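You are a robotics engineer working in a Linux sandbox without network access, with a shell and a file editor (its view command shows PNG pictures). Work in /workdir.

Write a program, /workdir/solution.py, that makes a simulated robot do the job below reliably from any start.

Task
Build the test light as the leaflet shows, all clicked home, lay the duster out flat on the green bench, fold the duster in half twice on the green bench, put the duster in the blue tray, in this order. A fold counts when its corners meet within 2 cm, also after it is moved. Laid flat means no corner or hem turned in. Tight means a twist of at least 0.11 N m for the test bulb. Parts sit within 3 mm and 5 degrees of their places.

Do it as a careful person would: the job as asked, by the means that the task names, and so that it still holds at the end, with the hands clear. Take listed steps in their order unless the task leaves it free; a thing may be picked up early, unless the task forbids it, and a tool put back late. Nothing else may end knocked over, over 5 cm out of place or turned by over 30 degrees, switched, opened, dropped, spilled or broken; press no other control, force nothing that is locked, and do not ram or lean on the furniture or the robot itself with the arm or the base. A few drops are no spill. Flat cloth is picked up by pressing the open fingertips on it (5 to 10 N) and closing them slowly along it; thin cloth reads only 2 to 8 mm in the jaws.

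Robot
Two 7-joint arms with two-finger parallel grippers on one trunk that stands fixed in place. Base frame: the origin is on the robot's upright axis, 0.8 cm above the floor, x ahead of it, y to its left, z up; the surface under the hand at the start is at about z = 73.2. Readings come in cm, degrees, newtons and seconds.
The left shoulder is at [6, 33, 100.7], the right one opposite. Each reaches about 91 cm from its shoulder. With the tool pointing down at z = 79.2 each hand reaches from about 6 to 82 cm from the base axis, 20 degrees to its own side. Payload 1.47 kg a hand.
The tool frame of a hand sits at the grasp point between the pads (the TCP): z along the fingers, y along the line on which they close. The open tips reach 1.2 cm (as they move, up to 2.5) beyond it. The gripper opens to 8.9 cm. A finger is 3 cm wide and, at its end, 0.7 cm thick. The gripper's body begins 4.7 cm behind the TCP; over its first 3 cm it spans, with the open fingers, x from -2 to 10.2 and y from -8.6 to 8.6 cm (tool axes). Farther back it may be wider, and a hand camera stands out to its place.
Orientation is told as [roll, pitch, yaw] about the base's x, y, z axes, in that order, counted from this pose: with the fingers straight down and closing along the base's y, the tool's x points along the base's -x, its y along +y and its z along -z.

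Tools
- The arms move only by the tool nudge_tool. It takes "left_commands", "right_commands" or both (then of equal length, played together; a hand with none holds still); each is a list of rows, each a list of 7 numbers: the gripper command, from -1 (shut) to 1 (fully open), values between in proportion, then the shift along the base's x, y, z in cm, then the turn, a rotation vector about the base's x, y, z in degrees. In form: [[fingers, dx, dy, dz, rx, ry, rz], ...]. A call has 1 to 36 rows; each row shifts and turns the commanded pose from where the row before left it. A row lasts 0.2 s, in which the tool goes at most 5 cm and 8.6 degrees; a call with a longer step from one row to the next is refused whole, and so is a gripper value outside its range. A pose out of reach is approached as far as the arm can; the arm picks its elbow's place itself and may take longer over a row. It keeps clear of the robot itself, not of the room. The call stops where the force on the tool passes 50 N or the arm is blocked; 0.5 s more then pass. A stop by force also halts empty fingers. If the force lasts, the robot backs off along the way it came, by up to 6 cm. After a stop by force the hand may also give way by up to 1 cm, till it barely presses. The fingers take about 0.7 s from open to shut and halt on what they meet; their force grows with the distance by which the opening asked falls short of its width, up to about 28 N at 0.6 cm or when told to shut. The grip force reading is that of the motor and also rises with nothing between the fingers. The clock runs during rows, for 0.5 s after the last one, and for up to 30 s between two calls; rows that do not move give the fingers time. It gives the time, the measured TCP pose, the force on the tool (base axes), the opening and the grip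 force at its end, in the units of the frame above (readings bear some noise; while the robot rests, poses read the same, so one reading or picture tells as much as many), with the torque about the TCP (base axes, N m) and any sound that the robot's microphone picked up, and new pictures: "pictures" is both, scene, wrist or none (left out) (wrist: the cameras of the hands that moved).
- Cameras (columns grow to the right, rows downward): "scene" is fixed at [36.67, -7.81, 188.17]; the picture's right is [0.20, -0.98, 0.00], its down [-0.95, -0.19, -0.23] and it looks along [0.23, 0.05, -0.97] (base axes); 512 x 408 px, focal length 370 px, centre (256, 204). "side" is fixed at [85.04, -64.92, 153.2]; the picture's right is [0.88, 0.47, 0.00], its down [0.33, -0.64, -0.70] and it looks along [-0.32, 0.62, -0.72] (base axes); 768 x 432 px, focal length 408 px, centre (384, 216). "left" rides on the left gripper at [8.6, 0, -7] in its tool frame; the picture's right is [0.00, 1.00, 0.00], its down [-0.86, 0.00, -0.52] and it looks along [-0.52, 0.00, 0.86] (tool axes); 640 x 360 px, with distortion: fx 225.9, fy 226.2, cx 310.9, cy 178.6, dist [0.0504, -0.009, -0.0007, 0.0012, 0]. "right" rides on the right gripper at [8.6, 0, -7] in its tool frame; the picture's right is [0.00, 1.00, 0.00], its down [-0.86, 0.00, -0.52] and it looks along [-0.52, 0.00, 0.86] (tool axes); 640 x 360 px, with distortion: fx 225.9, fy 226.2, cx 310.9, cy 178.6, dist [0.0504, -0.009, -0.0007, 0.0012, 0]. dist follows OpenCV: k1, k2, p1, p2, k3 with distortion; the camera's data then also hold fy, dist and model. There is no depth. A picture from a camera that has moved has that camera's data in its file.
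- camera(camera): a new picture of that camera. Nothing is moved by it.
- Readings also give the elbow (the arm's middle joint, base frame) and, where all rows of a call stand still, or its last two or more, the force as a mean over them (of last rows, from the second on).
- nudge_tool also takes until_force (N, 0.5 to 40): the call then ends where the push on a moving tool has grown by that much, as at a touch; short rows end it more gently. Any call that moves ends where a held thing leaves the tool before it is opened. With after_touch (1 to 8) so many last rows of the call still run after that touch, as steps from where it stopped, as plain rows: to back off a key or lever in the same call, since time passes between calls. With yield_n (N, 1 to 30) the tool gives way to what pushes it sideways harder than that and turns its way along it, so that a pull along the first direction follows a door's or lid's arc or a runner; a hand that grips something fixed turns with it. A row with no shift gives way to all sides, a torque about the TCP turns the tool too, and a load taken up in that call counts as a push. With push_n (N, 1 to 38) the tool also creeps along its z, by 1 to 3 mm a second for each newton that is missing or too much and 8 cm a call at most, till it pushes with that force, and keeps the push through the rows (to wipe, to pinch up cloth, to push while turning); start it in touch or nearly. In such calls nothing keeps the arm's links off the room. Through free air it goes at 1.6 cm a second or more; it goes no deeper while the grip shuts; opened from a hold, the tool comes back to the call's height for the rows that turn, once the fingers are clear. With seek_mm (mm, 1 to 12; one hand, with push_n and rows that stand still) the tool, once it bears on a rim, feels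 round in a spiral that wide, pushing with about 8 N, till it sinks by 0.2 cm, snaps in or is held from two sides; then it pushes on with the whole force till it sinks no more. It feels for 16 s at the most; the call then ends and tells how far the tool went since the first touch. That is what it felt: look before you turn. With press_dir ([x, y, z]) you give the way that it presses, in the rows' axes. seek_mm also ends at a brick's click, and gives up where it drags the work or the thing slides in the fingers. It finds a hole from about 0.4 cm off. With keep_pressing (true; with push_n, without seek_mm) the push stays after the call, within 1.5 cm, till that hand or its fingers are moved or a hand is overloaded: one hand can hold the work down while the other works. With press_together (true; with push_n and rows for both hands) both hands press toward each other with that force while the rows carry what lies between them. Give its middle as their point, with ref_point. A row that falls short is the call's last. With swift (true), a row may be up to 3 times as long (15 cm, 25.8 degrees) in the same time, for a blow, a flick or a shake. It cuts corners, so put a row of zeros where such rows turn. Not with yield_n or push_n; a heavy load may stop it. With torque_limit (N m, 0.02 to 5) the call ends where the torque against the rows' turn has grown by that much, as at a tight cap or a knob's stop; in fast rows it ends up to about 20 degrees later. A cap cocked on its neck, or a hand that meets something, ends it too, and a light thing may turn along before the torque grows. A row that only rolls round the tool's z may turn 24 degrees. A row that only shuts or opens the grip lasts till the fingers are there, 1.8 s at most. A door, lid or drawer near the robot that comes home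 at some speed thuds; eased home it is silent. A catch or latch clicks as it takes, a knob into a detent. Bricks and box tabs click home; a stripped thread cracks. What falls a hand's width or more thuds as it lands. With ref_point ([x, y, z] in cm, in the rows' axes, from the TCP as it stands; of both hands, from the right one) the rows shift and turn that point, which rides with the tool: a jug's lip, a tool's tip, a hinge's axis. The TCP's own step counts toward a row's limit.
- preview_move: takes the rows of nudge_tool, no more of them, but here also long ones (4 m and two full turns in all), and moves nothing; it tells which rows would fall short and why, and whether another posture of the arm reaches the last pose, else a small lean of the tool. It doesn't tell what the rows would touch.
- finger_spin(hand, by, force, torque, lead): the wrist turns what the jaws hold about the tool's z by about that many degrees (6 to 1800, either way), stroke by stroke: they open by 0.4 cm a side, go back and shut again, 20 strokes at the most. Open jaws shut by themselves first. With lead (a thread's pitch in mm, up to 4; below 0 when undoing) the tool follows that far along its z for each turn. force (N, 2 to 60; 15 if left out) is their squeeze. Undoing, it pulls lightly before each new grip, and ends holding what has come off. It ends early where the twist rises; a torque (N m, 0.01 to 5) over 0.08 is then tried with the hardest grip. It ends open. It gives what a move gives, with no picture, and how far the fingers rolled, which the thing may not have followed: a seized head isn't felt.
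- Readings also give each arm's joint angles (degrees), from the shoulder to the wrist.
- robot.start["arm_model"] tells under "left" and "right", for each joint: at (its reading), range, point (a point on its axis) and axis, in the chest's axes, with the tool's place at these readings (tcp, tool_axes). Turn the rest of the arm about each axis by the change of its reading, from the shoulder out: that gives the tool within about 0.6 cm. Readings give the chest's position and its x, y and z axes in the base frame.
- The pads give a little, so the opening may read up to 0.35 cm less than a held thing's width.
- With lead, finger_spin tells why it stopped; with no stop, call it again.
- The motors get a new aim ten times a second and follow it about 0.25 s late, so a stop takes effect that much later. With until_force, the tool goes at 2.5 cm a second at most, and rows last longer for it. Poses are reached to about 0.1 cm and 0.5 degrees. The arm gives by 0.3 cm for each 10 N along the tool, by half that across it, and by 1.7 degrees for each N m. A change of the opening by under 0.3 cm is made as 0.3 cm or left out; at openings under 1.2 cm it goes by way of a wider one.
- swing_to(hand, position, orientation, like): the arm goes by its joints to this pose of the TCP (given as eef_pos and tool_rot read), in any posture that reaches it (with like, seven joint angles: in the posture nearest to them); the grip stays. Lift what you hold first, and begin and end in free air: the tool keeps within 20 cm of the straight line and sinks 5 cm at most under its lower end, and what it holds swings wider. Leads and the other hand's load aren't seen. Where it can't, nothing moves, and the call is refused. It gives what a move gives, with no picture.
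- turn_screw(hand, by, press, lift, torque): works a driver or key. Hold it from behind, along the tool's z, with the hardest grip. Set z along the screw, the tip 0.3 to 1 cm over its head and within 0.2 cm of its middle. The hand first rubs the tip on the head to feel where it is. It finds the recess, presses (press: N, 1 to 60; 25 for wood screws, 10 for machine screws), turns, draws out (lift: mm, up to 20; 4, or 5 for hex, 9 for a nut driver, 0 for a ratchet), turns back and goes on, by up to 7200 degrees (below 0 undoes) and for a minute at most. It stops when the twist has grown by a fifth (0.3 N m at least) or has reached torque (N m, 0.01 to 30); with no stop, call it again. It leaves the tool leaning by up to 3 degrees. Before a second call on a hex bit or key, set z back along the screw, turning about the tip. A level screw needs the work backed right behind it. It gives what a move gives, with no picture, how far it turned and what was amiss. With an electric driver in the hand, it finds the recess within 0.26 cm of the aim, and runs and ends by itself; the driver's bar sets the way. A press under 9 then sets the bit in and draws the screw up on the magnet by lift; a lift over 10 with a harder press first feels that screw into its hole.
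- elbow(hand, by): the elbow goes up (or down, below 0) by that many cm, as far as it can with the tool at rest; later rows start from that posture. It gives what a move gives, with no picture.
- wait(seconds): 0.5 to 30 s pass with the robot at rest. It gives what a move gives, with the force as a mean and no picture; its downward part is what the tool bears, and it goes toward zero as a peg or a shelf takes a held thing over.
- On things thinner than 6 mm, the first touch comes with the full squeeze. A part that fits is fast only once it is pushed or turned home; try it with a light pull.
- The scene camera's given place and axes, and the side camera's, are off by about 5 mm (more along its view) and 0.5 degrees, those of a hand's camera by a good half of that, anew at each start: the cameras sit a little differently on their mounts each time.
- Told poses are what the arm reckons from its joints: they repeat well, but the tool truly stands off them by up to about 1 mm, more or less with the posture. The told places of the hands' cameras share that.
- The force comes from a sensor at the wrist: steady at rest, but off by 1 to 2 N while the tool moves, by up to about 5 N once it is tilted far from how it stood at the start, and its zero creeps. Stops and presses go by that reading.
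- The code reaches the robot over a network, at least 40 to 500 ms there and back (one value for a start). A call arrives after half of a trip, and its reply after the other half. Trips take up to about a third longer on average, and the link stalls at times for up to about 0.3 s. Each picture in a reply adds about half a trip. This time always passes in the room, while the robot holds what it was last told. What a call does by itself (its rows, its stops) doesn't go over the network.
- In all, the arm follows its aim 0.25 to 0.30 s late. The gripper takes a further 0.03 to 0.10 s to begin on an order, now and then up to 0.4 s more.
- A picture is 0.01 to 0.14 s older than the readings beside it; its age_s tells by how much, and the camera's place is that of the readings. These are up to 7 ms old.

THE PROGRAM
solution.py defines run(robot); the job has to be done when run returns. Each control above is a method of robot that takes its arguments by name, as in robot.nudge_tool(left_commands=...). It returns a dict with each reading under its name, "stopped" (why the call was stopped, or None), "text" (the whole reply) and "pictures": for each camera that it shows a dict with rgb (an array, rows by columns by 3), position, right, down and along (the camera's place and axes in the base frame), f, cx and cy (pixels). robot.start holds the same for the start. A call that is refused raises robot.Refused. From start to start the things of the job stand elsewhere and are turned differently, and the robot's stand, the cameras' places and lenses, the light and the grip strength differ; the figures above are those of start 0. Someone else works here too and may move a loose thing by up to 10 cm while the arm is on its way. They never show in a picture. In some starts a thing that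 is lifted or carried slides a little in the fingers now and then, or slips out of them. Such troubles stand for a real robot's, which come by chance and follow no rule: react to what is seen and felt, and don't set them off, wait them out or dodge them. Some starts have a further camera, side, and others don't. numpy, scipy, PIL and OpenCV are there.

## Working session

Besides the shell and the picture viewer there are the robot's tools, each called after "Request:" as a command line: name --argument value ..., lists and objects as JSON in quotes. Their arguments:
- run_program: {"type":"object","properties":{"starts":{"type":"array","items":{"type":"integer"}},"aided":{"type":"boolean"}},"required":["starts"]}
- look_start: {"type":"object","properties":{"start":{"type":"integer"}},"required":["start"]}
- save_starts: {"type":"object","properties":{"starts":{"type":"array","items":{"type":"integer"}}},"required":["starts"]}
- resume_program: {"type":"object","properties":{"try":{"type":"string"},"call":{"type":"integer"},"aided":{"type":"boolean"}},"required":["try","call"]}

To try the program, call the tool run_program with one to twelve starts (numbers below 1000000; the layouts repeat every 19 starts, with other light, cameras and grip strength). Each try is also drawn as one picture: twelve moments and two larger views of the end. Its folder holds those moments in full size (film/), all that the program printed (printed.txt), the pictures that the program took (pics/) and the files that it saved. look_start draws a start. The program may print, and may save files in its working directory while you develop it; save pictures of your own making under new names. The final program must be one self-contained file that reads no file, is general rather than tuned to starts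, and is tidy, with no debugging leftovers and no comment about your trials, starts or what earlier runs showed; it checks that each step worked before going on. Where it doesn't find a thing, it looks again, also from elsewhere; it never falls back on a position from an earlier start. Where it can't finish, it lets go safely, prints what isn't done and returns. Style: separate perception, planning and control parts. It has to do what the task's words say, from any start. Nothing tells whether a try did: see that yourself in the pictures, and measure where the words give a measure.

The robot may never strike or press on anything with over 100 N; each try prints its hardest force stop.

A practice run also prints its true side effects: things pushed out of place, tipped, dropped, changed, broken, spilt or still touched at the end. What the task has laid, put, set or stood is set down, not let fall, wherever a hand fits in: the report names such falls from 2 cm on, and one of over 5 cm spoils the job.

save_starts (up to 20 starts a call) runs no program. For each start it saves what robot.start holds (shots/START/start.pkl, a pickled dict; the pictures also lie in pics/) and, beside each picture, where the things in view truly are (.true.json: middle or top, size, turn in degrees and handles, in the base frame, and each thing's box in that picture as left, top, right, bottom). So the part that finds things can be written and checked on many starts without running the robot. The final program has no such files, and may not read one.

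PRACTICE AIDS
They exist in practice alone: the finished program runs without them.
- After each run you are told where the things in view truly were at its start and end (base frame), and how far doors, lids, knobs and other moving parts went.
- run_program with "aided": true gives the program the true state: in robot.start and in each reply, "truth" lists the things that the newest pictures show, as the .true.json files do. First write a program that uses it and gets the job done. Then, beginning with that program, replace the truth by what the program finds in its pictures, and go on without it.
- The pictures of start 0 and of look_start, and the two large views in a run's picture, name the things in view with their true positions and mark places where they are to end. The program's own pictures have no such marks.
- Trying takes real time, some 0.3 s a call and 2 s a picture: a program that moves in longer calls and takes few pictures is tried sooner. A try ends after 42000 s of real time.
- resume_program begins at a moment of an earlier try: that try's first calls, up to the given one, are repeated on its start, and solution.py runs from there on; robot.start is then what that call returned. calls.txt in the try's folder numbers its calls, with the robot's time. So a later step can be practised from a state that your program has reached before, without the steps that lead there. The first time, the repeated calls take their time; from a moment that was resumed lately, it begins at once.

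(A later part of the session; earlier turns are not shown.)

```bash
cd /workdir; ./cl.sh 086; ./cl.sh 082; cat src/45_space.py
```

```text
== 086_start10 97 #3
0.31081883940212285
0.1664695522324707
 lay -1. -0.1 94 15 94 15 c0.0
 pinch0.2 0.16 #11 al 24.2 24.1 -1.8 -2.5 ac -13.8 13.6 12.2 -12.5 z 0.1 0.2 2.0 0.1
 top #14 al 12.8 12.8 -1.8 -1.6 ac -13.9 13.5 12.1 -12.9 z 0.1 0.2 13.2 11.6
 end 0.2 0.16 #17 al 3.5 3.3 -2.6 -1.3 ac -13.9 13.6 11.2 -12.9 z 0.1 0.2 4.6 3.3
 open #18 al 2.6 2.3 2.2 2.4 ac -13.8 13.7 13.9 -13.0 z 0.1 0.2 0.7 0.9
 off #19 al 2.1 1.8 1.7 1.9 ac -13.7 13.7 13.9 -12.9 z 0.1 0.2 0.7 0.9
look 10 #24 f1 1.14 v3 1 a0.99 -12.2 27.8 13.3 13.3 27.3 27.5 -7.0 -6.7 -6.6 -6.8 13.9 -13.5 -13.7 13.1
 lay -0. -1. 4 0 c0.1
 order 2 1 0 3
 before #29 al 14.4 14.2 -13.2 -12.4 ac -5.2 -5.4 -5.7 -5.6 z 0.7 0.2 0.1 0.9
 pinch1.09 #30 al 12.1 11.9 -10.6 -9.7 ac -5.5 -5.7 -5.7 -5.4 z 0.6 0.2 0.1 1.3
 before #33 al 13.9 13.8 -13.5 -12.7 ac -5.3 -5.4 -5.8 -5.7 z 0.6 0.2 0.1 0.9
 pinch0.35 #34 al 11.6 11.7 -10.1 -9.1 ac -5.7 -5.7 -6.2 -5.8 z 0.7 0.2 0.1 1.4
 down #35 al -12.1 -12.1 -9.5 -9.1 ac -6.1 -6.0 -7.3 -6.0 z 0.1 0.2 0.1 1.0
look 10 #41 f2 3.09 v5 1 a1.05 -3.2 35.9 13.7 13.1 14.3 13.8 -6.3 -6.2 -7.7 -6.7 7.2 7.2 4.6 4.2
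== 082_start10 97 #3
 lay -1. -0.1 94 0 94 0 c0.0
 pinch0.2 0.23 #11 al 24.7 24.7 0.0 -2.4 ac -16.3 11.2 11.5 -14.6 z 0.1 0.2 0.3 0.1
 end 0.2 0.23 #12 al 2.8 2.8 -0.4 -0.5 ac -16.5 10.9 11.8 -15.4 z 0.1 0.2 2.8 3.9
 open #13 al 1.3 1.4 0.2 1.9 ac -16.5 10.9 11.9 -15.6 z 0.1 0.1 1.6 0.7
 off #16 al -0.7 -0.7 -1.9 -0.2 ac -16.4 11.1 12.0 -15.4 z 0.1 0.1 1.6 0.7
look 10 #23 f1 2.17 v3 1 a0.98 -11.6 28.1 13.3 13.2 27.9 27.5 -6.3 -7.0 -5.7 -6.9 14.2 -13.2 -14.2 13.3
 lay -0. -1. 5 0 c0.1
 order 2 1 0 3
 before #28 al 15.0 14.1 -13.4 -12.5 ac -4.3 -5.5 -4.9 -5.5 z 1.6 0.1 0.1 0.7
 pinch0.43 #29 al 11.9 10.9 -10.6 -9.4 ac -5.6 -6.5 -4.9 -5.2 z 1.5 0.1 0.1 1.3
 down #30 al -11.4 -11.4 -11.1 -9.6 ac -6.5 -6.0 -5.1 -5.5 z 0.1 0.2 0.4 0.4
look 10 #36 f2 2.06 v5 1 a1.06 -2.7 35.6 13.8 13.8 14.1 14.3 -7.1 -6.6 -5.7 -6.3 6.9 6.9 6.6 5.1
class Space:
    """The obstacles on the bench and the wall beside it, and ways for a hand among them."""

    def __init__(self, points, wall):
        self.points, self.wall = points.astype(np.float32), wall
        self.tree = cKDTree(points)

    def clearance(self, poses, opening, load=None):
        """Distance of the gripper and its load (points in the tool frame) from the obstacles, up to 3 cm."""
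        boxes = gripper_boxes(opening).astype(np.float32)
        middles, halves = boxes.mean(1)[:, None], np.diff(boxes, axis=1) / 2
        bulk = np.concatenate([box(*corners) * [1, side, 1] for corners in boxes[2:] for side in (1, -1)])
        gaps = []
        for pose in poses:
            outline = apply(pose, bulk)
            gap = min(3.0, 3 * outline[:, 2].min(), self.wall - 1 - outline[:, 1].max())
            local = (self.points - pose[:3, 3].astype(np.float32)) @ pose[:3, :3].astype(np.float32)
            local[:, 1] = np.abs(local[:, 1])
            local = local[(local[:, 2] < 5.5) & (local[:, 1] < 11.5) & (np.abs(local[:, 0] - 3) < 12)]
            beyond = np.abs(local - middles) - halves
            gap = (length(np.maximum(beyond, 0)) + np.minimum(beyond.max(-1), 0)).min(initial=gap)
            if load is not None:
                carried = apply(pose, load)
                gap = min(gap, carried[:, 2].min(), self.tree.query(carried, distance_upper_bound=3)[0].min())
            gaps.append(gap)
        return np.array(gaps)

    def elbow_room(self, hand, joints):
        """How far the arm's middle joints keep from the wall."""
        return self.wall - apply(inverse(hand.frame), hand.arm.chain(joints)[1][:, 2:6])[..., 1].max(1)

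    def strain(self, hand, poses):
        """A cost for holding each pose: it grows near the arm's limits and is infinite beyond them."""
        joints, reached = hand.arm.solve(hand.frame @ np.asarray(poses))
        spare = np.minimum(joints - hand.arm.low, hand.arm.high - joints)
        spare[:, 3] = np.minimum(joints[:, 3] - 33, 172 - joints[:, 3])
        cost = np.sum(np.maximum(30 - spare, 0) ** 2, 1) / 300
        return np.where(reached & (spare[:, 3] > 6) & (self.elbow_room(hand, joints) > 12.5), cost, np.inf)

    def best(self, hand, options, costs, opening, margin, roomy=1.0, lowest=np.inf):
        """Index and cost of the cheapest option (a list of poses) that the hand reaches clear of everything."""
        options, costs = np.asarray(options), np.asarray(costs, float)
        order, choice = np.argsort(costs), None
        for first in range(0, len(order), 40):
            batch = order[first:first + 40]
            batch = batch[costs[batch] < lowest]
            if not len(batch):
                break
            strains = self.strain(hand, options[batch].reshape(-1, 4, 4)).reshape(len(batch), -1).max(1)
            for index, cost in zip(batch, costs[batch] + strains):
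                if cost < lowest:
                    gap = self.clearance(options[index], opening).min()
                    cost += 3 * max(roomy - gap, 0)
                    if gap >= margin and cost < lowest:
                        choice, lowest = index, cost
        return choice, lowest

    def passable(self, hand, postures, opening, margin, load=None):
        """Whether the hand keeps clear of the obstacles, and the elbow of the wall, in all the postures."""
        if postures is None:
            return False
        room, poses = self.elbow_room(hand, postures), inverse(hand.frame) @ hand.arm.chain(postures)[0]
        return room.min() > min(12, room[0] - 0.3) and self.clearance(poses, opening, load).min() >= margin

    def ways_up(self, hand, pose, joints, opening, load):
        """Poses in free air that the hand gets to from `pose` in a straight line, each with its usual posture."""
        margin = min(1.0, self.clearance([pose], opening, load)[0] - 0.25)
        inward, ways = at_height(-heading(hand.outward(pose[:3, 3])), 0), []
        for rise in [0] + [level - pose[2, 3] for level in (9, 12, 15, 19, 23, 28) if level > pose[2, 3] + 1]:
            for slant in (0, 0.3, -0.3, 0.8):
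                top = shifted(pose, rise * (UP + slant * inward))
                postures = hand.arm.follow(joints, hand.frame @ np.array(hand.way(pose, top, 1.5)))
                if self.passable(hand, postures, opening, margin, load):
                    ways.append((top, postures[-1]))
                    break
        return [way for way in ways if self.clearance(way[:1], opening, load)[0] > 2]

    def can_swing(self, hand, start, end, load):
        """Whether the way by the joints is clear between two stops, each a pose with its posture."""
        count = int(np.abs(start[1] - end[1]).max() / 7 + length((start[0] - end[0])[:3, 3]) / 3) + 2
        return self.passable(hand, np.linspace(start[1], end[1], count), hand.opening, 2, load)

    def detours(self, hand, goal):
        """Stops in the free air nearer to the shoulder, halfway round to the goal."""
        outwards = np.array([hand.outward(pose[:3, 3]) for pose in (hand.aim, goal)])
        roll = wrap([azimuth_and_lean(pose)[0] for pose in (hand.aim, goal)] - outwards).mean()
        poses = np.array([pose_of(at_height(hand.shoulder[:2] + heading(outward) * reach, 22), attitude(outward + roll))
                          for reach in (48, 40) for outward in (outwards.mean(), *outwards)])
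        return [(pose, posture) for pose, posture, reached in zip(poses, *hand.arm.solve(hand.frame @ poses)) if reached]

    def route(self, hand, goal, opening, load, direct):
        """The stops of the lowest clear way to the goal: straight up to the first, swings to the others, and down."""
        usual, final = hand.arm.solve(hand.frame @ np.array([hand.aim, goal]))[0]
        ups = (self.ways_up(hand, hand.aim, hand.read("joint angles"), hand.opening, load)
               or self.ways_up(hand, hand.aim, usual, hand.opening, load))
        downs = self.ways_up(hand, goal, final, opening, load)
        for stops in sorted(itertools.product(ups, downs), key=lambda stops: sum(pose[2, 3] for pose, _ in stops)):
            if direct and self.can_swing(hand, *stops, load):
                return stops
        for detour in self.detours(hand, goal):
            up, down = (next((end for end in ends if self.can_swing(hand, end, detour, load)), None) for ends in (ups, downs))
            if up and down:
                return up, detour, down
        raise Mishap("there is no clear way for the hand")

    def parking(self, hand):
        """A pose in which the hand is out of the other one's way."""
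        poses = np.array([pose_of(at_height(hand.shoulder[:2] + heading(angle) * reach, 25), attitude(angle))
                          for angle in range(-45, 46, 5) for reach in (38, 45)])
        costs = np.abs(poses[:, 1, 3] - (50 if hand.side == "left" else -42)) / 5 + np.maximum(poses[:, 0, 3] + 12, 0) / 8
        choice, _ = self.best(hand, poses[:, None], costs, FULL_OPENING, 2.5)
        if choice is None:
            raise Mishap("there is no room to park the hand")
        return poses[choice]

    def hides(self, eyes, target):
        """Whether an obstacle stands between each eye and the target."""
        lines = target + unit(eyes - target)[:, None] * np.arange(1.5, 14, 0.5)[:, None]
        return self.tree.query(lines, distance_upper_bound=1)[0].min(1) < 0.9

    def viewpoint(self, hand, points, distance, direction=UP, roll=None):
        """A tool pose from which the camera sees the points, from about that distance and direction."""
        target = np.mean(points, 0)
        outward, camera = hand.outward(target), hand.camera_model()
        unhidden = cv2.erode(camera.unhidden, np.ones((15, 15), np.uint8))
        sights = unit([(x, y, 1) for x in (0, -0.4, 0.4) for y in (-0.2, -0.42, 0.03)]) @ hand.mount[:3, :3].T
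        present = wrap(azimuth_and_lean(hand.aim)[0] - outward)
        poses, costs = [], []
        for azimuth in range(-140, 141, 20):
            side, away = heading(outward + azimuth), heading(outward)
            turning = abs(azimuth - present) / 150 if roll is None else abs(azimuth - roll) / 25
            for lean, sight, far in itertools.product((0 * side, 18 * side, 35 * side, -15 * side, 20 * away, 38 * away),
                                                      sights, (1, 1.25)):
                rotation = attitude(outward + azimuth, lean)
                ray = rotation @ sight
                poses.append(pose_of(target - ray * distance * far - rotation @ hand.mount[:3, 3], rotation))
                costs.append(turning + length(lean) / 70 + 12 * length(ray + unit(direction)) ** 2 + 5 * (far - 1)
                             + abs(sight[1]))
        poses, costs = np.array(poses), np.array(costs)
        seen = camera.sample(unhidden, (np.asarray(points) - poses[:, None, :3, 3]) @ poses[:, :3, :3]).mean(1)
        costs += 3 * self.hides((poses @ hand.mount)[:, :3, 3], target) + 40 * (1 - seen)
        costs[poses[:, 2, 3] < 6] = np.inf
        choice, _ = self.best(hand, poses[:, None], costs, FULL_OPENING, 1.5)
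        if choice is None:
            raise Mishap("the hand's camera can't be brought there")
        return poses[choice]
```

```bash
cd /workdir && sed -n 1,60p src/10_models.py; cat src/20_view.py | sed -n 1,118p
```

```text
# ======================================================================================
# Shapes of the gripper, the kit, the duster and the tray
# ======================================================================================

TIME_LIMIT = 2700  # Seconds on the robot's clock.
FULL_OPENING = 8.88
PAD_HALF_WIDTH = 1.55
ARM_STIFFNESS = 4.5e4  # N cm per radian, about the shoulder.
BOARD_SIZE = np.array([9.0, 18.0, 2.2])
RIM_TOP = 2.8
USUAL_BENCH_HEIGHT = 74
BULB_PITCH = 0.36
TIGHT_TWIST = 0.11  # N m.
DUSTER_SIDE = 27.4
TUG_OPENING, PLEAT_WIDTH = 1.5, 6.5
HEM_INSET, HEM_WIDTH = 3.3, 4.0
PRESS_HEIGHT = 0.4  # From here the fingertips feel their way down onto the cloth.
TRAY_SIDE, TRAY_HEIGHT, TRAY_FLOOR = 20.0, 2.8, 0.4
CLUTTER_EDGE_HEIGHT, CLUTTER_HEIGHT = 3.6, 7
LEAFLET_HEIGHT, LEAFLET_SLOPE = 28, 2.5
BACK_ROW = 44  # From this far behind the bench's front edge, things may rise as the leaflet does.


def tip_reach(opening):
    """How far the fingertips stand beyond the TCP."""
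    return np.interp(opening, [0, 2.2, 3.3, 4.39, 5.5, 6.68, 7.8, 8.88], [2.5, 2.54, 2.48, 2.37, 2.2, 1.96, 1.63, 1.22])


def tips_at(point, rotation, opening=0.0):
    """The tool pose that puts the fingertips at a point."""
    return pose_of(np.asarray(point, float) - rotation[..., :3, 2] * tip_reach(opening), rotation[..., :3, :3])


def gripper_boxes(opening):
    """Low and high corners of boxes round one half of the gripper; the other half is mirrored in y."""
    tip, pad = tip_reach(opening), opening / 2
    return np.array([[(-PAD_HALF_WIDTH, pad, tip - 4), (PAD_HALF_WIDTH, pad + 0.68, tip)],
                     [(-0.9, pad, tip - 4), (0.9, pad + 1.25, tip - 0.85)],
                     [(-1.4, pad, tip - 5.2), (1.4, pad + 2.4, tip - 3.9)],
                     [(-1.3, 0.6 * pad, -8.5), (1.3, min(pad + 4.9, 8.6), tip - 5.2)],
                     [(-3.4, -1, -26), (3.4, 5.1, -4.3)],
                     [(-6, -1, -26), (5, 3.5, -7.4)],
                     [(5, -1, -12), (11.8, 1.9, -6)]])


def box(low, high):
    return np.array(list(itertools.product(*zip(low, high))), float)


def slab(size_x, size_y, bottom, top):
    return box((-size_x / 2, -size_y / 2, bottom), (size_x / 2, size_y / 2, top))


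def lathe(*profile, angles=range(0, 360, 15)):
    """Corners of a body turned about z from (height, radius) pairs."""
    return np.concatenate([at_height(heading(np.array(angles)) * radius, z) for z, radius in profile])


def tube(inner, outer, bottom, top):
    return [lathe(*itertools.product((bottom, top), (inner, outer)), angles=(a, a + 10, a + 20)) for a in range(0, 360, 20)]
# ======================================================================================
# Perception
# ======================================================================================


class View:
    """One picture with the camera that took it, placed in the work frame."""

    def __init__(self, picture, pose, tool=None, opening=None):
        self.rgb = np.ascontiguousarray(picture["rgb"])
        self.focal = np.array([picture["f"], picture.get("fy", picture["f"])])
        self.centre = np.array([picture["cx"], picture["cy"]])
        self.distortion = np.array(picture.get("dist", np.zeros(5)), float)
        self.pose, self.tool, self.opening = pose, tool, opening

    @staticmethod
    def told_pose(picture):
        axes = np.column_stack([picture["right"], picture["down"], picture["along"]])
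        return pose_of(picture["position"], turn(turn_vector(axes)))

    @property
    def eye(self):
        return self.pose[:3, 3]

    def project(self, points):
        local = (np.asarray(points, float) - self.eye) @ self.pose[:3, :3]
        x, y = np.moveaxis(local[..., :2] / np.maximum(local[..., 2:], 0.2), -1, 0)
        k1, k2, p1, p2, k3 = self.distortion
        r = np.minimum(x * x + y * y, 4)
        gain = 1 + r * (k1 + r * (k2 + r * k3)) + 2 * np.clip(p1 * y + p2 * x, -0.1, 0.1)
        return np.stack([x * gain + p2 * r, y * gain + p1 * r], -1) * self.focal + self.centre

    def rays(self, pixels):
        flat = ((np.asarray(pixels, float) - self.centre) / self.focal).reshape(-1, 1, 2)
        ideal = cv2.undistortPoints(flat, np.eye(3), self.distortion).reshape(np.shape(pixels))
        return unit(at_height(ideal, 1)) @ self.pose[:3, :3].T

    def on_level(self, pixels, z):
        """Where the pixels' rays meet the level plane at height z."""
        rays = self.rays(pixels)
        return self.eye + rays * (z - self.eye[2]) / np.minimum(rays[..., 2:], -1e-3)

    @cached_property
    def unhidden(self):
        """1 where the picture shows the room, 0 where the hand's own fingers are in the way."""
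        mask = np.ones(self.rgb.shape[:2], np.uint8)
        if self.tool is not None:
            for corners, side in itertools.product(gripper_boxes(self.opening)[:5], (1, -1)):
                pixels = self.project(apply(self.tool, box(*corners) * [1, side, 1]))
                cv2.fillConvexPoly(mask, cv2.convexHull(np.clip(pixels, -4000, 4000).astype(np.int32)), 0)
        return cv2.erode(mask, np.ones((9, 9), np.uint8), borderValue=0).astype(np.float32)

    @cached_property
    def colours(self):
        """A mask for each colour name. Colours are judged against the bench's green, which evens out the light."""
        red, green, blue = np.moveaxis(np.log(cv2.GaussianBlur(self.rgb.astype(np.float32), (0, 0), 0.7) + 6), -1, 0)
        shades = np.stack([red - green, blue - green, green])
        bench = np.all(np.abs(shades[:2] + 0.24) < 0.22, 0) & (shades[0] + shades[1] < -0.25) & (green > 3.6)
        usual = np.median(shades[:, bench], 1) if bench.sum() > 2000 else np.array([-0.17, -0.21, 4.75])
        warmth, blueness, light = shades - usual[:, None, None]
        masks = {"green": (warmth < 0.115 + 0.12 * np.minimum(light + 0.7, 0)) & (np.abs(blueness + 0.08) < 0.32),
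                 "blue": (blueness - warmth > 0.45) & (light > -1.8),
                 "red": (warmth > 0.8) & (warmth + light > -0.6) & (blueness > -0.4),
                 "yellow": (blueness < -0.4) & (warmth + 0.3 * blueness < 0.33)}
        rest = ~np.any(list(masks.values()), 0)
        masks["wood"] = rest & (warmth > 0.42) & (blueness < -0.1) & (light > -1.0)
        masks["brown"] = rest & ~masks["wood"] & ((warmth > 0.25) & (light < 0.1) | (light < -1.7))
        masks["black"] = rest & (warmth < 0.28) & (light < np.minimum(6 * (blueness - 0.13), 0).clip(-0.8))
        masks["pale"] = rest & (warmth < 0.34) & (np.abs(blueness) < 0.25) & (light > -0.85)
        masks["pale"] = masks["pale"] * np.where(masks["black"], 0.4, 1)
        mirroring = (warmth < 0.36) & (light < surroundings(light) - 0.8)
        masks["black"] = fill_marks(masks["black"] | mirroring, masks["yellow"])
        return {name: (mask * self.unhidden).astype(np.float32) for name, mask in masks.items()}

    def sample(self, image, points, outside=0.0):
        """Values of an image of this view at the given points."""
        pixels = self.project(points).astype(np.float32)
        table = pixels.reshape(-1, pixels.shape[-2], 2)
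        values = cv2.remap(image, table, None, cv2.INTER_LINEAR, borderValue=(outside,) * 4)
        return values.reshape(pixels.shape[:-1] + image.shape[2:])

    def window(self, points, margin):
        """Left, top, width and height of the part of the picture round the points."""
        pixels = np.clip(self.project(points), -margin, np.array(self.rgb.shape[1::-1]) + margin)
        return tuple(int(v) for v in (*(pixels.min(0) - margin), *(np.ptp(pixels, axis=0) + 2 * margin)))

    def silhouette(self, pieces, window):
        """How much of each pixel of the window the convex pieces cover."""
        canvas = np.zeros((4 * window[3], 4 * window[2]), np.uint8)
        pixels = np.clip((self.project(np.concatenate(pieces)) - window[:2]) * 4 + 1.5, -1e4, 1e4)
        for corners in np.split(np.round(16 * pixels).astype(np.int32), np.cumsum([len(p) for p in pieces])[:-1]):
            cv2.fillConvexPoly(canvas, cv2.convexHull(corners), 255, shift=4)
        return cv2.resize(canvas, window[2:], interpolation=cv2.INTER_AREA) / np.float32(255)

    def outside(self, pieces, margin=2):
        """1 in all pixels that are clear of the convex pieces by the margin."""
        if not len(pieces):
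            return np.ones_like(self.unhidden)
        covered = self.silhouette(pieces, (0, 0, *self.unhidden.shape[::-1]))
        return cv2.erode(1 - covered, np.ones((2 * margin + 1,) * 2))


def surroundings(light):
    """The usual brightness round each pixel."""
    small = cv2.resize(np.clip(50 * (light + 3), 0, 255).astype(np.uint8), None, fx=0.25, fy=0.25, interpolation=cv2.INTER_AREA)
    return cv2.resize(cv2.medianBlur(small, 31), light.shape[::-1]) / 50 - 3


def fill_marks(mask, marks):
    """The mask with those of its holes filled that hold a mark."""
    holes, _ = ndimage.label(ndimage.binary_fill_holes(ndimage.binary_closing(mask, iterations=2)) & ~mask)
    return mask | (holes > 0) & np.isin(holes, holes[marks])


def cut_out(image, window):
    return cv2.warpAffine(image, np.float32([[1, 0, -window[0]], [0, 1, -window[1]]]), window[2:])
```

```bash
cd /workdir && cat > dev/f2tab.py <<'E'
import glob,re,sys,numpy as np
np.set_printoptions(precision=1,suppress=True,linewidth=200)
for pat in sys.argv[1:]:
  for d in sorted(glob.glob('/workdir/runs/%s*'%pat)):
    L=open(d+'/log.txt').read().split('\n')
    for i,l in enumerate(L):
        if ' order ' not in l: continue
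        out=[];o=re.findall(r'\d',l.split('order')[1])
        for m in L[i+1:]:
            if ' al ' in m:
                v=np.array(re.findall(r'-?\d+\.\d',m.split(' al ')[1]),float).reshape(3,4); tag=m.split()[1]
                df=abs(v[0,:2].mean())-abs(v[0,2:].mean())
                out.append('%s %.1f'%(tag[:1] if tag[0]!='p' else tag[5:],df)+(' s%.1f'%(v[1,:2].mean()-v[1,2:].mean()) if tag[0]!='b' else ''))
            if ' look ' in m and ' f2 ' in m:
                v=np.array(re.findall(r'-?\d+\.\d',m.split('[[')[1]),float).reshape(2,4); v[1]=abs(v[1])
                print(d[14:].replace('_start',':'),''.join(o),' '.join(out),'| end %.1f'%(v[1,:2].mean()-v[1,2:].mean()),v[1]-v[1].mean(),v[0]-v[0].mean(),m.split(' f2 ')[1][:4]); break
E
python dev/f2tab.py 074 075 077 078 079 08
```

```text
074:1 2301 b 0.8 [0.32] 0.2 s-0.2 d 0.6 s0.9 | end 0.5 [-0.7  1.1 -0.3 -0.3] [-0.9  1.9 -0.9 -0. ] 3.28
074:10 1230 b 1.3 [0.23] 1.1 s0.6 d 0.7 s0.5 | end 0.7 [-0.5  1.2 -0.4 -0.3] [-0.1  0.5 -0.3 -0.2] 1.81
074:11 3210 b 0.8 [0.41] 0.6 s-0.3 d -0.5 s-0.4 | end -0.6 [-0.6  0.1  2.3 -1.7] [ 0.5  0.1  0.6 -1.2] 4.40
074:14 1230 b 0.6 [0.24] 0.7 s-0.8 d 0.8 s-0.6 | end 0.8 [-1.5  2.3 -0.2 -0.6] [-1.1  0.5  0.1  0.3] 4.06
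074:17 1230 b 1.2 [1.12] 1.2 s-0.2 b 0.2 [1.12] 0.4 s0.0 b 2.6 [0.88] 2.8 s-0.7 b 0.4 [0.32] 0.7 s-0.4 d 1.2 s0.6 | end 1.1 [-0.4  1.5 -0.4 -0.6] [ 0.4  0.5 -0.  -0.9] 2.48
074:26 1230 b 1.5 [0.32] 1.0 s0.4 d 0.4 s-0.3 | end 0.4 [-0.7  1.  -0.2 -0.2] [-0.1 -0.3  0.2  0.1] 1.71
074:29 1230 b 1.3 [0.4] 1.5 s-1.5 d 2.5 s-0.5 | end 2.5 [ 0.4  2.1 -0.4 -2. ] [-0.5 -0.2  1.8 -1.1] 4.21
074:33 1230 b 0.9 [0.34] -1.0 s-1.2 d -0.7 s-1.2 | end -0.6 [-0.7  0.   0.3  0.2] [-0.3 -1.   0.8  0.5] 1.87
074:35 1230 b 1.2 [0.23] 1.6 s0.7 d 1.6 s0.7 | end 1.6 [ 0.5  1.1 -0.1 -1.4] [ 0.8 -0.  -0.2 -0.5] 2.55
075:1 2301 b 1.2 [0.36] 0.1 s-2.6 d -0.7 s-1.6 | end -0.6 [-2.2  1.6  2.  -1.4] [-2.1  0.7  0.6  1. ] 5.06
075:10 1230 b -0.6 [0.31] -0.2 s0.8 d -2.3 s7.9 | end 2.6 [-1.3  3.9 -1.2 -1.4] [ 0.1  4.9 -5.9  1. ] 16.9
075:11 1230 b -0.1 [0.3] -1.2 s-0.2 d -3.4 s3.7 | end -2.5 [-3.8  1.3  2.   0.4] [ 1.3 -0.8 -0.7  0.2] 11.5
075:14 1230 b 0.0 [0.29] -0.5 s-3.7 d -0.5 s-1.1 | end -0.1 [-1.3  1.2  1.  -0.9] [ 1.7 -2.8 -2.3  3.5] 6.66
075:17 1230 b -0.2 [0.27] -0.2 s0.5 d -0.8 s1.1 | end -0.9 [-2.7  1.8  0.5  0.5] [ 2.  -0.9 -1.2  0.2] 5.57
075:20 2301 b 0.8 [0.31] 3.0 s1.8 d 3.3 s2.4 | end 2.1 [ 0.9  1.2 -0.1 -1.9] [ 2.6  0.8 -2.1 -1.2] 4.74
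075:26 1230 b -0.4 [0.84] 0.7 s2.5 b -0.9 [0.52] -0.4 s2.4 d -1.3 s3.1 | end -2.1 [-3.3  1.2  1.2  0.9] [ 4.4 -1.7 -1.7 -1. ] 7.65
075:29 1230 b -0.3 [0.29] -1.1 s-0.1 d -1.5 s-0.4 | end -1.1 [-1.2  0.1  0.2  0.9] [ 2.  -2.9 -1.6  2.4] 5.32
075:30 1230 b 0.8 [0.35] 0.8 s2.5 d -1.3 s0.5 | end -1.4 [-1.7  0.3  1.5 -0.1] [ 4.4 -4.6  1.5 -1.3] 9.18
075:33 1230 b -0.3 [0.46] -0.5 s1.2 d -1.8 s-0.5 | end -1.8 [-2.2  0.4  1.4  0.5] [ 0.7 -1.6  0.8  0.3] 3.60
075:36 1230 b 0.1 [0.32] -0.8 s-2.4 d -1.4 s-3.1 | end -0.5 [-1.5  0.9  0.7 -0.2] [ 0.5 -3.8 -0.8  4.1] 7.99
075:7 2103 b 0.1 [0.29] -0.3 s-1.8 d -1.0 s0.7 | end -1.1 [-1.2  0.1  0.8  0.3] [-0.2 -0.9 -3.1  4.3] 7.64
078:10 2103 b 1.5 [0.39] 0.9 s-2.0 d 1.1 s-0.4 | end 1.1 [ 0.8  0.3  0.1 -1.1] [ 0.9 -1.2 -0.4  0.6] 2.66
079:10 2103 b 1.4 [0.27] 0.8 s-1.9 d 0.8 s-1.3 | end 0.8 [ 0.4  0.4  0.2 -1.1] [-0.9 -0.3  0.8  0.5] 2.49
080:10 2103 b 1.8 [0.47] 1.8 s-0.7 d 2.8 s1.8 | end 2.4 [ 1.   1.3 -1.2 -1.2] [ 2.9 -0.5 -3.7  1.4] 6.86
082:10 2103 b 1.6 [0.43] 1.4 s-1.0 d 1.1 s-1.0 | end 1.1 [ 0.5  0.5  0.2 -1.3] [-0.7 -0.2  0.7  0.1] 2.06
084:10 2103 b 2.2 [0.62] 1.9 s1.8 b 0.9 [0.31] 1.1 s0.9 d -0.3 s-0.4 | end -0.3 [-0.4  0.   1.  -0.8] [ 0.1 -0.3 -0.4  0.7] 2.65
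086:10 2103 b 1.5 [1.09] 1.9 s-0.0 b 0.8 [0.35] 2.0 s0.3 d 2.8 s0.6 | end 2.8 [ 1.4  1.4 -1.2 -1.6] [ 0.4  0.5 -1.   0. ] 3.09
087:10 0321 b 24.8 [0.47] 22.1 s1.4 t 11.0 s1.9 e -4.2 s2.4 o -3.6 s0.4 | end 1.2 [ 0.6  0.5 -1.8  0.6] [-0.1 -0.  -0.6  0.8] 13.9
088:10 0321 b 22.7 [0.7] 18.8 s3.1 t 8.8 s2.3 e 1.5 s1.2 o 0.5 s1.0 | end 2.6 [ 1.3  1.3 -3.1  0.5] [-0.5 -0.4  0.3  0.7] 5.46
```

```bash
cd /workdir && ./cl.sh 087; ./cl.sh 088; cat dev/shots.py; tail -12 runs/086_start10/calls.txt | cut -c1-150; ls runs/086_start10/*.state
```

```text
== 087_start10 
look 10 #3 f1 0.36 v1 1 a0.99 -7. 28.3 13.4 13.2 27.3 27.6 -6.7 -6.4 -6.7 -6.7 13.5 -13.9 -13.9 13.5
 lay -0.1 1.  4 0 c0.0
 order 0 3 2 1
 before #8 al 26.1 26.1 -1.3 -1.3 ac 7.2 7.2 6.7 6.4 z 0.2 0.1 0.1 0.3
 pinch0.47 #9 al 24.6 24.6 -2.6 -2.5 ac 7.4 7.3 6.6 5.3 z 0.2 0.1 0.1 0.2
 top #12 al 13.1 13.0 -0.8 -3.4 ac 6.7 6.6 7.1 2.5 z 0.2 0.1 0.1 11.9
 end 0.2 #15 al 3.0 2.9 -10.8 -3.4 ac 6.8 6.7 7.2 1.5 z 0.2 0.1 0.2 3.8
 off #19 al 1.7 1.6 -12.1 1.5 ac 6.7 6.6 7.1 5.5 z 0.2 0.1 0.2 2.4
look 10 #23 f2 13.93 v3 0 a1.18 -8.1 33.4 13.3 2.2 13.1 13.9 -6.3 -6.2 -6.8 -5.4 8.1 8.0 -5.7 8.1
== 088_start10 
look 10 #3 f1 0.36 v1 1 a0.99 -7. 28.3 13.4 13.2 27.3 27.6 -6.7 -6.4 -6.7 -6.7 13.5 -13.9 -13.9 13.5
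 lay -0.1 1.  4 0 c0.0
 order 0 3 2 1
 before #8 al 25.0 25.0 -2.3 -2.3 ac 7.1 7.1 6.7 6.4 z 0.2 0.1 0.1 0.3
 pinch0.7 #9 al 22.6 22.6 -4.0 -3.6 ac 7.4 7.4 4.7 4.0 z 0.2 0.1 0.3 0.9
 top #12 al 12.4 12.4 -4.1 -3.2 ac 6.6 6.6 5.0 3.5 z 0.2 0.1 11.0 12.4
 end 0.62 #15 al 4.0 4.0 -3.0 -2.1 ac 6.6 6.6 6.1 4.6 z 0.2 0.1 2.2 4.1
 off #19 al 1.5 1.5 -2.9 0.8 ac 6.6 6.5 5.8 5.4 z 0.2 0.1 3.3 3.4
look 10 #23 f2 5.46 v3 1 a0.95 -7.8 34.9 13.4 14.  12.9 12.8 -6.6 -6.5 -5.8 -5.4 6.6 6.6 2.2 5.8
import sys,glob,cv2,numpy as np,os
rows=[]
for a in sys.argv[1:]:
  for r in sorted(glob.glob(f'/workdir/runs/{a}*')):
    fs=sorted(glob.glob(r+'/top*.png')+glob.glob(r+'/shot*.png'),key=os.path.getmtime); i=[j for j,f in enumerate(fs) if 'shot' in f]
    fs=fs[max(i[0]-1,0):] if i else fs[-8:]
    ims=[cv2.imread(f) for f in fs]; ims=[m if len(m)==200 else cv2.resize(m,(200,200),interpolation=cv2.INTER_AREA) for m in ims]
    if ims: rows.append(np.hstack(ims)[:,:2000])
w=max(r.shape[1] for r in rows); cv2.imwrite('/workdir/m.png',np.vstack([np.pad(r,((0,0),(0,w-r.shape[1]),(0,0))) for r in rows]))
135 257.2 s nudge_tool
136 260.2 s nudge_tool
137 261.4 s nudge_tool
138 262.7 s nudge_tool
139 271.9 s nudge_tool
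140 279.6 s nudge_tool
141 281.6 s nudge_tool
142 283.0 s nudge_tool
143 285.2 s swing_to
144 286.9 s nudge_tool
145 288.4 s wait
146 288.8 s camera
runs/086_start10/c24.state
runs/086_start10/c3.state
runs/086_start10/c41.state
```

```bash
cd /workdir && cat > /tmp/a.py <<'E'
import sys; sys.path.insert(0,'/workdir/dev')
from lib import *
import re
for d in sorted(glob.glob('/workdir/runs/074_*'))+sorted(glob.glob('/workdir/runs/075_*')):
    L=[l for l in open(d+'/log.txt') if ' f0 ' in l and re.search(r' v\d+ 1 ',l)]
    if not L: continue
    n=int(re.search(r' v(\d+) 1 ',L[0]).group(1))-1
    v=loadv(glob.glob(d+'/v/%03d_*'%n)[0]); F=v.d['frame']; C=apply(inverse(F),v.d['truth']['duster']['own_corners'])
    o=Outline.find([v],'yellow',.15,(-27,-10),(30,67)); K=o.corners().reshape(4,2); idx=[np.argmin(length(C[:,:2]-k)) for k in K]
    A=o.axes(); T=(C[idx,:2]-o.middle)@A.T; E=(K-C[idx,:2])@A.T
    sk=lambda T:(T[2:,1].mean()-T[:2,1].mean())+(T[::2,0].mean()-T[1::2,0].mean())
    print(d[14:].replace('_start',':'),''.join(map(str,idx)),'x',T[:,0].round(1),'y',T[:,1].round(1),'ey',E[:,1].round(1),'skew %.1f seen %.1f'%(sk(T),sk(T+E)),'yaw %.0f'%bearing(A[0]),o.middle.round())
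E
python /tmp/a.py; cat dev/fold0.py
```

```text
074:1 1203 x [-13.8 -13.9  13.3  13.6] y [ 13.4 -13.8  13.8 -13.1] ey [-0.1  0.4 -0.3  0. ] skew 0.4 seen 0.4 yaw -4 [-6. 25.]
074:10 0132 x [-13.7 -13.3  13.5  13.2] y [ 13.8 -13.8  13.3 -13.9] ey [-0.2  0.3  0.1  0.4] skew -0.3 seen -0.3 yaw 5 [-6. 28.]
074:11 1203 x [-13.8 -13.7  13.6  13.5] y [ 13.7 -13.8  13.6 -13.3] ey [-0.3  0.1 -0.2  0. ] skew 0.2 seen -0.0 yaw 7 [-5. 30.]
074:14 0131 x [-9.5 -9.3 17.2 -9.3] y [ 12.2 -14.9  12.4 -14.9] ey [-0.   0.3 -0.4 -0. ] skew 13.2 seen 5.5 yaw -3 [-11.  26.]
074:17 0132 x [-14.  -13.3  13.1  13.4] y [ 13.7 -13.3  12.8 -14. ] ey [-0.1  0.  -0.3  0.4] skew -1.3 seen -1.3 yaw 3 [-6. 29.]
074:26 0132 x [-14.1 -13.4  13.4  13.7] y [ 13.8 -13.6  13.5 -13.9] ey [-0.2  0.  -0.1  0.4] skew -0.8 seen -0.6 yaw 5 [-5. 30.]
074:29 0132 x [-13.8 -13.4  13.4  13.2] y [ 13.9 -13.6  13.5 -13.8] ey [-0.5  0.1 -0.1  0.4] skew -0.4 seen -0.3 yaw 4 [-6. 29.]
074:30 1203 x [-13.7 -13.7  13.9  13.6] y [ 13.5 -14.   13.5 -13.4] ey [-0.3  0.4 -0.1  0.3] skew 0.4 seen 0.2 yaw 7 [-5. 30.]
074:33 0132 x [-13.9 -13.6  13.   13.7] y [ 13.6 -13.4  13.9 -13.3] ey [-0.2 -0.1 -0.2  0. ] skew -0.3 seen -0.1 yaw -3 [-6. 25.]
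074:35 0122 x [-11.6 -11.5  15.5  15.5] y [ 15.4 -11.9 -10.4 -10.4] ey [-0.1  0.3  9.  -1.1] skew -12.2 seen -8.2 yaw -3 [-5. 24.]
074:36 0122 x [-11.7 -10.9  15.7  15.7] y [ 16.8  -9.6 -10.3 -10.3] ey [-0.2  0.3  8.9  0.3] skew -14.3 seen -10.0 yaw 3 [-9. 25.]
075:1 1203 x [-14.  -13.7  13.1  13.5] y [ 12.9 -13.4  14.  -13.1] ey [-0.1  0.5 -0.5  0. ] skew 0.3 seen 0.2 yaw -2 [ 1. 31.]
075:10 0132 x [-13.9 -13.5  13.3  13.4] y [ 13.7 -13.9  13.3 -13.6] ey [-0.3  0.3  0.   0.4] skew -0.3 seen -0.3 yaw 4 [-6. 29.]
075:11 0132 x [-13.9 -13.3  13.6  13.6] y [ 14.  -13.3  12.6 -13.7] ey [-0.4  0.1 -0.1  0.3] skew -1.1 seen -1.0 yaw 7 [-5. 31.]
075:14 0132 x [-13.7 -13.6  12.9  13.8] y [ 13.7 -13.3  13.9 -13.4] ey [-0.1  0.2 -0.7 -0. ] skew -0.4 seen -0.3 yaw -3 [-7. 24.]
075:17 0122 x [-12.  -11.1  15.4  15.4] y [17.1 -9.4 -9.8 -9.8] ey [ 0.   0.3  8.8 -0.1] skew -14.1 seen -9.5 yaw 0 [-9. 25.]
075:20 1200 x [-12.  -11.8  15.1  15.1] y [ 10.6 -16.5  10.9  10.9] ey [ -0.1   0.3  -0.1 -11.7] skew 13.7 seen 7.7 yaw 6 [-8. 32.]
075:26 0132 x [-14.2 -13.4  13.2  13.7] y [ 13.2 -13.3  13.5 -14. ] ey [-0.1  0.2 -0.3  0.3] skew -0.8 seen -0.4 yaw -8 [-0. 30.]
075:29 0132 x [-13.8 -13.3  13.3  13.5] y [ 13.8 -13.7  13.5 -13.7] ey [-0.4  0.2  0.   0.5] skew -0.5 seen -0.3 yaw 4 [-6. 29.]
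075:30 0131 x [-9.1 -8.1 18.3 -8.1] y [ 10.6 -16.2  10.8 -16.2] ey [-0.3  0.1 -0.3  0.6] skew 12.8 seen 8.6 yaw 1 [-4. 34.]
075:33 0132 x [-13.8 -13.7  12.9  13.7] y [ 13.7 -13.5  13.9 -13.2] ey [-0.2  0.1 -0.3  0. ] skew -0.3 seen -0.1 yaw -3 [-6. 25.]
075:36 0131 x [-11.5 -10.8  15.6 -10.8] y [ 11.4 -15.4  10.8 -15.4] ey [-0.4  0.2 -0.   0.3] skew 12.6 seen 7.4 yaw 5 [-9. 31.]
075:7 0132 x [-14.1 -13.6  12.9  13.4] y [ 13.7 -13.3  13.8 -13.7] ey [-0.4 -0.1 -0.6  0.3] skew -0.6 seen -0.6 yaw 3 [-6. 28.]
import sys; sys.path.insert(0,'dev'); from fake import *
def rect(c,a,b,yaw):
    P=grid(c-25,c+25,.125); return Outline(P,np.all(np.abs((P-c)@turn(UP*yaw)[:2,:2])<[a/2,b/2],-1),np.ones(P.shape[:2],bool))
def show(l): return 'NONE' if not l else '%d%s c%.1f'%(bearing(l.along),[int(180.5-tilt_of(p)) for p in l.stations[0]],l.cost)
def setup(k):
    R=Fake(k); C=Workcell(Link(R)); F=true_frame(shot_truth(k))
    for h in C.hands: h.frame=F; h.is_calibrated=True; h.view=lambda:None
    S=C.scene=Scene.__new__(Scene); S.low=np.array([-23,-60.]); S.high=np.array([47,68.]); S.poses={p:TIGHT_BULB if p is BULB else p.seat for p in KIT}; S.tray=pose_of([-3,55.5,0])
    S.clutter=skin([slab(4.4,4.4,0,4)+[12.3,5.3,0],np.r_[box((24,-20,0),(34,26,7)),box((31,-20,7),(34,26,27))]],.9)
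    return C,S
for k in map(int,sys.argv[1:]):
    C,S=setup(k)
    t=time.time(); c=folding_place(S,C.hands); out=[k,'%.0fs'%(time.time()-t),c]; sp=S.space()
    for yaw in (0,8,-8):
        d=rect(c,27.4,27.4,yaw); l1=plan_first_fold(S,sp,C.hands,d.corners()); out+=['|',show(l1)]
        if not l1: continue
        d=rect(l1.stations[-1,:,:2,3].mean(0)+4.7*l1.along,13.6,27.4,yaw); out+=[int(d.middle[0])]; l2=plan_second_fold(S,C.left,d,[l1.along]); out+=[show(l2)]
        if not l2: continue
        d=rect(l2.stations[-2,:,:2,3].mean(0)-6*l2.along,13.6,13.6,yaw); out+=[show(plan_stow(S,C.left,d,[l1.along,l2.along]))]
    print(*out,flush=True)
```

```bash
cd /workdir && cat dev/ed.py && cat > /tmp/e.py <<'E'
import sys; sys.path.insert(0,'/workdir/dev')
from ed import *
sub('10','TUG_OPENING, PLEAT_WIDTH = 1.5, 6.5\nHEM_INSET, HEM_WIDTH = 3.3, 4.0\n','TUG_OPENING, NIP_WIDTH, PLEAT_WIDTH = 1.5, 2.8, 6.5\nNIP_INSET = 4.6  # A nip leaves a curl in the hem, so it keeps this far from the corner.\n')
s=open('/workdir/src/55_fold.py').read()
a,b=s.index('def plan_lay('),s.index('def folding_place(')
s=s[:a]+'''def easiest(lays):
    return min(filter(None, lays), key=lambda lay: lay.cost, default=None)


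def plan_flip(space, hands, held, free, draw):
    """Both hands nip the `held` hem and turn it over onto the `free` one, which they first draw nearer. Or None."""
    along, left = unit((free - held).sum(0)), unit(held[0] - held[1])
    lift = [(1, PRESS_HEIGHT, 0), (2, 3, 0), (7 - 0.75 * draw, 8 + 0.43 * draw, 0)]
    landing = [(-13.6, 12, 5), (-8, 7.5, 10), (-3.4, 2.5, 15), (-2, 6, 0)]
    (runs, heights, leans), hem = np.transpose(lift + landing), free - draw * along
    stations, cost = [], draw / 8
    for hand, inward, start, end in zip(hands, (-left, left), held, hem):
        tips = np.array([start] * len(lift) + [end] * len(landing)) + NIP_INSET * inward + np.outer(runs, along)
        attitudes = [(bearing(left), inward * lean, (lean - 15) / 5) for lean in (15, 22, 29)]
        poses, effort = cloth_poses(space, hand, at_height(tips, heights), attitudes, NIP_WIDTH, np.outer(leans, -along))
        if poses is None:
            return None
        stations, cost = stations + [poses], cost + effort
    return Lay(hands, np.stack(stations, 1), along, NIP_WIDTH, cost, hem)


def plan_first_fold(scene, space, hands, corners):
    """The easiest way to turn the near or the far hem over onto the other one, or None."""
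    near, far = corners
    room = near[:, 0].min() - scene.low[0]
    options = [(far, near, 0)] + [(near, far, draw) for draw in (0, 4, 8, 12, 15) if draw < room + 10]
    return easiest(plan_flip(space, hands, *option) for option in options[F1[0]:F1[1]] if room > 2)


'''+s[b:]
s=s.replace("    cost: float\n\n\n","    cost: float\n    hem: np.ndarray = None\n\n\n",1).replace("F1, F2, ST = [5], [1.2, 0.65, 8]","F1, F2, ST = [0, 9], [1.2, 0.15, 8]")
open('/workdir/src/55_fold.py','w').write(s)
s=open('/workdir/src/80_duster.py').read()
a,b=s.index('        team = self.pinch(duster, lay, 6, (0.1, 1.2))'),s.index('    def fold_second(')
s=s[:a]+'''        team = self.pinch(duster, lay, 6, (0.1, 1.3), at_height(-lay.along / 2, 0))
        team.move(*lay.stations[1:4], step=1.8)
        *landing, clear = pose_of(at_height(self.find_hem(team, lay), 0)) @ lay.stations[4:]
        team.move(*landing, step=1.8)
        self.folds, self.last_seen = [-lay.along], lay.hem.mean(0) - lay.along * DUSTER_SIDE / 4
        team.fingers(1.3, 2.2, 3.1, 3.1, slide=at_height(0.3 * lay.along, 0))
        team.move(clear)

    def find_hem(self, team, lay):
        """How far off the plan the hem that stays on the bench lies, for each hand."""
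        self.hand.rest()
        outline = Outline.find([hand.view() for hand in team.hands], "yellow", 0.15, lay.hem.min(0) - 12, lay.hem.max(0) + 12)
        corners = [outline and outline.corner_near(place, unit(place - lay.hem.mean(0)) + lay.along) for place in lay.hem]
        if any(corner is None for corner in corners):
            raise Mishap("it doesn't lie as it should")
        offsets = corners - lay.hem
        return offsets.mean(0) + np.outer((offsets - offsets.mean(0)) @ lay.along, lay.along) * (1 - 2 * NIP_INSET / DUSTER_SIDE)

'''+s[b:]
a,b=s.index('    def draw_along('),s.index('    def stow(')
s=s[:a]+s[b:]
s=s.replace("(0, 0.55, -0.55, 0.3, -0.3)","(0, 0.3, -0.3, 0.55, -0.55)")
open('/workdir/src/80_duster.py','w').write(s)
s=open('/workdir/dev/trace.py').read()
a,b=s.index('def hemlog'),s.index("after(Folder,'find_hem'")
s=s[:a]+'''def hemlog(f,x,t,lay): rel(f,'apex%s%s'%(x.round(1).tolist(),[h.opening for h in t.hands]))
'''+s[b:]
s=s.replace("    if shut: rel(f,'pinch%s'%[h.opening for h in t.hands])","    if shut and f.folds: f.hand.view()\n    if shut: rel(f,'pinch%s'%[h.opening for h in t.hands])")
s=s.replace("'c%.1f'%lay.cost)","'c%.1f'%lay.cost,'' if lay.hem is None else 'draw %.0f'%(13.6-(lay.hem.mean(0)-d.middle)@lay.along))")
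open('/workdir/dev/trace.py','w').write(s)
s=open('/workdir/dev/fold0.py').read()
s=s.replace("l1.stations[-1,:,:2,3].mean(0)+4.7*l1.along","l1.hem.mean(0)-6.8*l1.along").replace("[l1.along","[-l1.along").replace("[int(180.5-tilt_of(p)) for p in l.stations[0]]","[int(180.5-tilt_of(p)) for p in l.stations[0]]+([int(azimuth_and_lean(p)[1]@l.along) for p in l.stations[5]] if len(l.hands)>1 else [])")
open('/workdir/dev/fold0.py','w').write(s)
E
python /tmp/e.py && ./build.sh dev/trace.py && (timeout 500 python dev/fold0.py 0 1 3 5 7 > /tmp/o1 2>&1 & timeout 500 python dev/fold0.py 9 10 12 14 16 >/tmp/o2 2>&1; wait; cat /tmp/o1 /tmp/o2 | sed 's/, / /g')
```

```text
def sub(f,a,b,n=1):
    f='/workdir/src/'+f if not '/' in f else f
    import glob; f=glob.glob(f+'*')[0]
    s=open(f).read(); assert s.count(a)>=1,(f,a); open(f,'w').write(s.replace(a,b) if n==0 else s.replace(a,b,n))
def block(f,start,end,new):
    """replace from the line holding `start` up to (not including) the text `end` (None: end of file)"""
    import glob; f=glob.glob('/workdir/src/'+f+'*')[0]
    s=open(f).read(); i=s.index(start); j=len(s) if end is None else s.index(end,i+len(start)); open(f,'w').write(s[:i]+new+s[j:])
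0 0s [-3.5  27.25] | 0[15 15 -14 -8] c0.9 0 -90[0] c0.0 180[0] c0.1 | 7[15 15 -15 -8] c1.4 -4 -90[0] c0.1 180[0] c0.2 | 172[15 15 -15 -15] c0.2 -10 -90[0] c0.1 0[0] c0.1
1 2s [-3.5  27.25] | 0[15 22 -14 -7] c4.9 -11 -90[0] c0.5 180[0] c0.0 | NONE | -7[15 22 -15 -9] c5.6 -8 -90[0] c0.3 180[0] c0.1
3 1s [-3.5  27.25] | 0[15 15 -14 -3] c2.8 -11 -90[0] c0.5 0[0] c3.8 | 7[15 15 -15 6] c3.6 -8 -90[0] c0.7 0[0] c3.7 | -7[15 15 -7 -4] c3.1 -8 -90[0] c0.7 0[0] c3.7
5 1s [-3.5  27.25] | 180[15 15 10 -14] c2.9 -10 -90[0] c0.6 0[0] c1.0 | -172[15 15 10 -15] c3.5 -10 -90[0] c0.7 0[0] c1.1 | -7[15 15 -15 -15] c1.7 3 -90[0] c0.1 180[0] c0.2
7 1s [-3.5  27.25] | 180[15 15 6 -14] c4.3 -10 -90[0] c1.8 180[0] c4.1 | -172[15 15 3 -15] c4.7 -10 -90[0] c1.9 180[0] c4.0 | 172[15 15 9 -15] c3.7 -10 -90[0] c2.0 180[0] c4.0
9 0s [-3.5  27.25] | 0[15 15 -14 -10] c0.9 0 -90[0] c0.0 180[0] c1.7 | 7[15 15 -15 -9] c1.3 -4 -90[0] c0.1 180[0] c1.8 | 172[15 15 -15 -15] c0.2 -10 -90[0] c0.1 0[0] c0.1
10 0s [-3.5  27.25] | 180[15 15 -14 -14] c0.2 -10 -90[0] c0.0 0[0] c0.0 | 7[15 15 -15 -8] c0.9 0 -90[0] c0.1 180[0] c0.2 | 172[15 15 -15 -15] c0.0 -10 -90[0] c0.1 0[0] c0.1
12 1s [-3.5  27.25] | 180[15 15 7 -14] c3.7 -10 -90[0] c0.9 180[0] c3.7 | -172[15 15 4 -15] c4.1 -10 -90[0] c1.0 180[0] c3.6 | 172[15 15 9 -15] c3.2 -10 -90[0] c1.5 180[0] c3.5
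14 0s [-3.5  27.25] | 0[15 15 -14 -14] c0.1 3 -90[0] c0.0 0[0] c3.2 | 7[15 15 -15 -15] c0.2 3 -90[0] c0.1 0[0] c3.0 | -7[15 15 -15 -15] c0.0 3 -90[0] c0.1 0[0] c3.0
16 3s [-3.5  27.25] | 0[29 15 -14 -3] c6.8 -4 -90[0] c0.2 180[0] c0.2 | NONE | -7[22 15 -14 -10] c4.3 -4 -90[0] c0.3 180[0] c0.3
```

```bash
cd /workdir && cat > dev/v.py <<'E'
STOP=2; RESUME={10:'074_start10/c101'}; LIMIT[0]=900
def vary(k): F1[:]=[3,4]
E
./build.sh dev/trace.py dev/x1.py dev/v.py
```

```text
(no output)
```

Request:
resume_program --try "074_start10" --call 101 --aided true

```text
start 10: the program ran to its end; ended at 278 s after 41 calls; force stops 0; side effects: none; picture: runs/090_start10/film.png
truly, at the start (base frame, cm): skirt ring middle [42.9, -14.4, 73.9], turned -165.0 degrees; bulb holder middle [73.3, -5.7, 75.0], turned 55.0 degrees; test bulb middle [46.6, 0.5, 75.0], turned 160.0 degrees; switch module middle [69.5, -13.2, 74.2], turned 115.0 degrees; fuse bridge middle [62.4, 3.1, 73.7], turned 36.0 degrees; pilot neon middle [49.5, -9.0, 73.7], turned 156.0 degrees; probe terminal middle [60.5, -23.7, 73.7], turned 92.0 degrees; duster middle [54.9, 20.9, 74.7], its own corners [[49.1, 29.4, 73.1], [50.1, 19.6, 73.2], [55.7, 14.1, 75.4], [60.2, 25.5, 73.1]], 30% lying open; green bench top [65.2, -29.4, 73.0], turned -98.0 degrees; blue tray top [61.2, 45.5, 73.4], turned -98.0 degrees; solder reel middle [50.1, -39.3, 77.4], turned -98.0 degrees; folded beige shorts middle [46.5, -41.3, 75.4], turned -97.0 degrees; folded beige shorts middle [44.5, -42.5, 73.8], turned -100.0 degrees; leaflet middle [89.4, -8.0, 86.3], turned -93.0 degrees; red tape middle [42.4, -46.7, 77.2], turned -98.0 degrees; dish middle [67.5, -47.9, 74.1], turned -98.0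 degrees
truly, at the end (base frame, cm): skirt ring middle [42.9, -14.4, 73.9], turned -165.0 degrees; bulb holder middle [73.3, -5.7, 75.0], turned 55.0 degrees; test bulb middle [47.5, -0.3, 75.0], turned -90.0 degrees; switch module middle [69.5, -13.2, 74.2], turned 115.0 degrees; fuse bridge middle [63.0, 1.5, 73.7], turned 1.0 degrees; pilot neon middle [49.5, -9.0, 73.7], turned 156.0 degrees; probe terminal middle [60.5, -23.7, 73.7], turned 92.0 degrees; duster middle [58.3, 26.2, 73.4], its own corners [[65.6, 31.4, 74.5], [65.4, 31.0, 73.1], [65.6, 32.5, 73.1], [64.9, 32.1, 73.4]], 27% lying open; green bench top [65.2, -29.4, 73.0], turned -98.0 degrees; blue tray top [61.2, 45.5, 73.4], turned -98.0 degrees; blue tray middle [61.2, 45.5, 74.4], turned -98.0 degrees; red tape middle [42.4, -46.7, 77.2], turned -98.0 degrees; folded beige shorts middle [46.5, -41.3, 75.4], turned -97.0 degrees; solder reel middle [50.1, -39.3, 77.4], turned -98.0 degrees; folded beige shorts middle [44.5, -42.5, 73.8], turned -100.0 degrees; dish middle [67.5, -47.9, 74.1], turned -98.0 degrees
```

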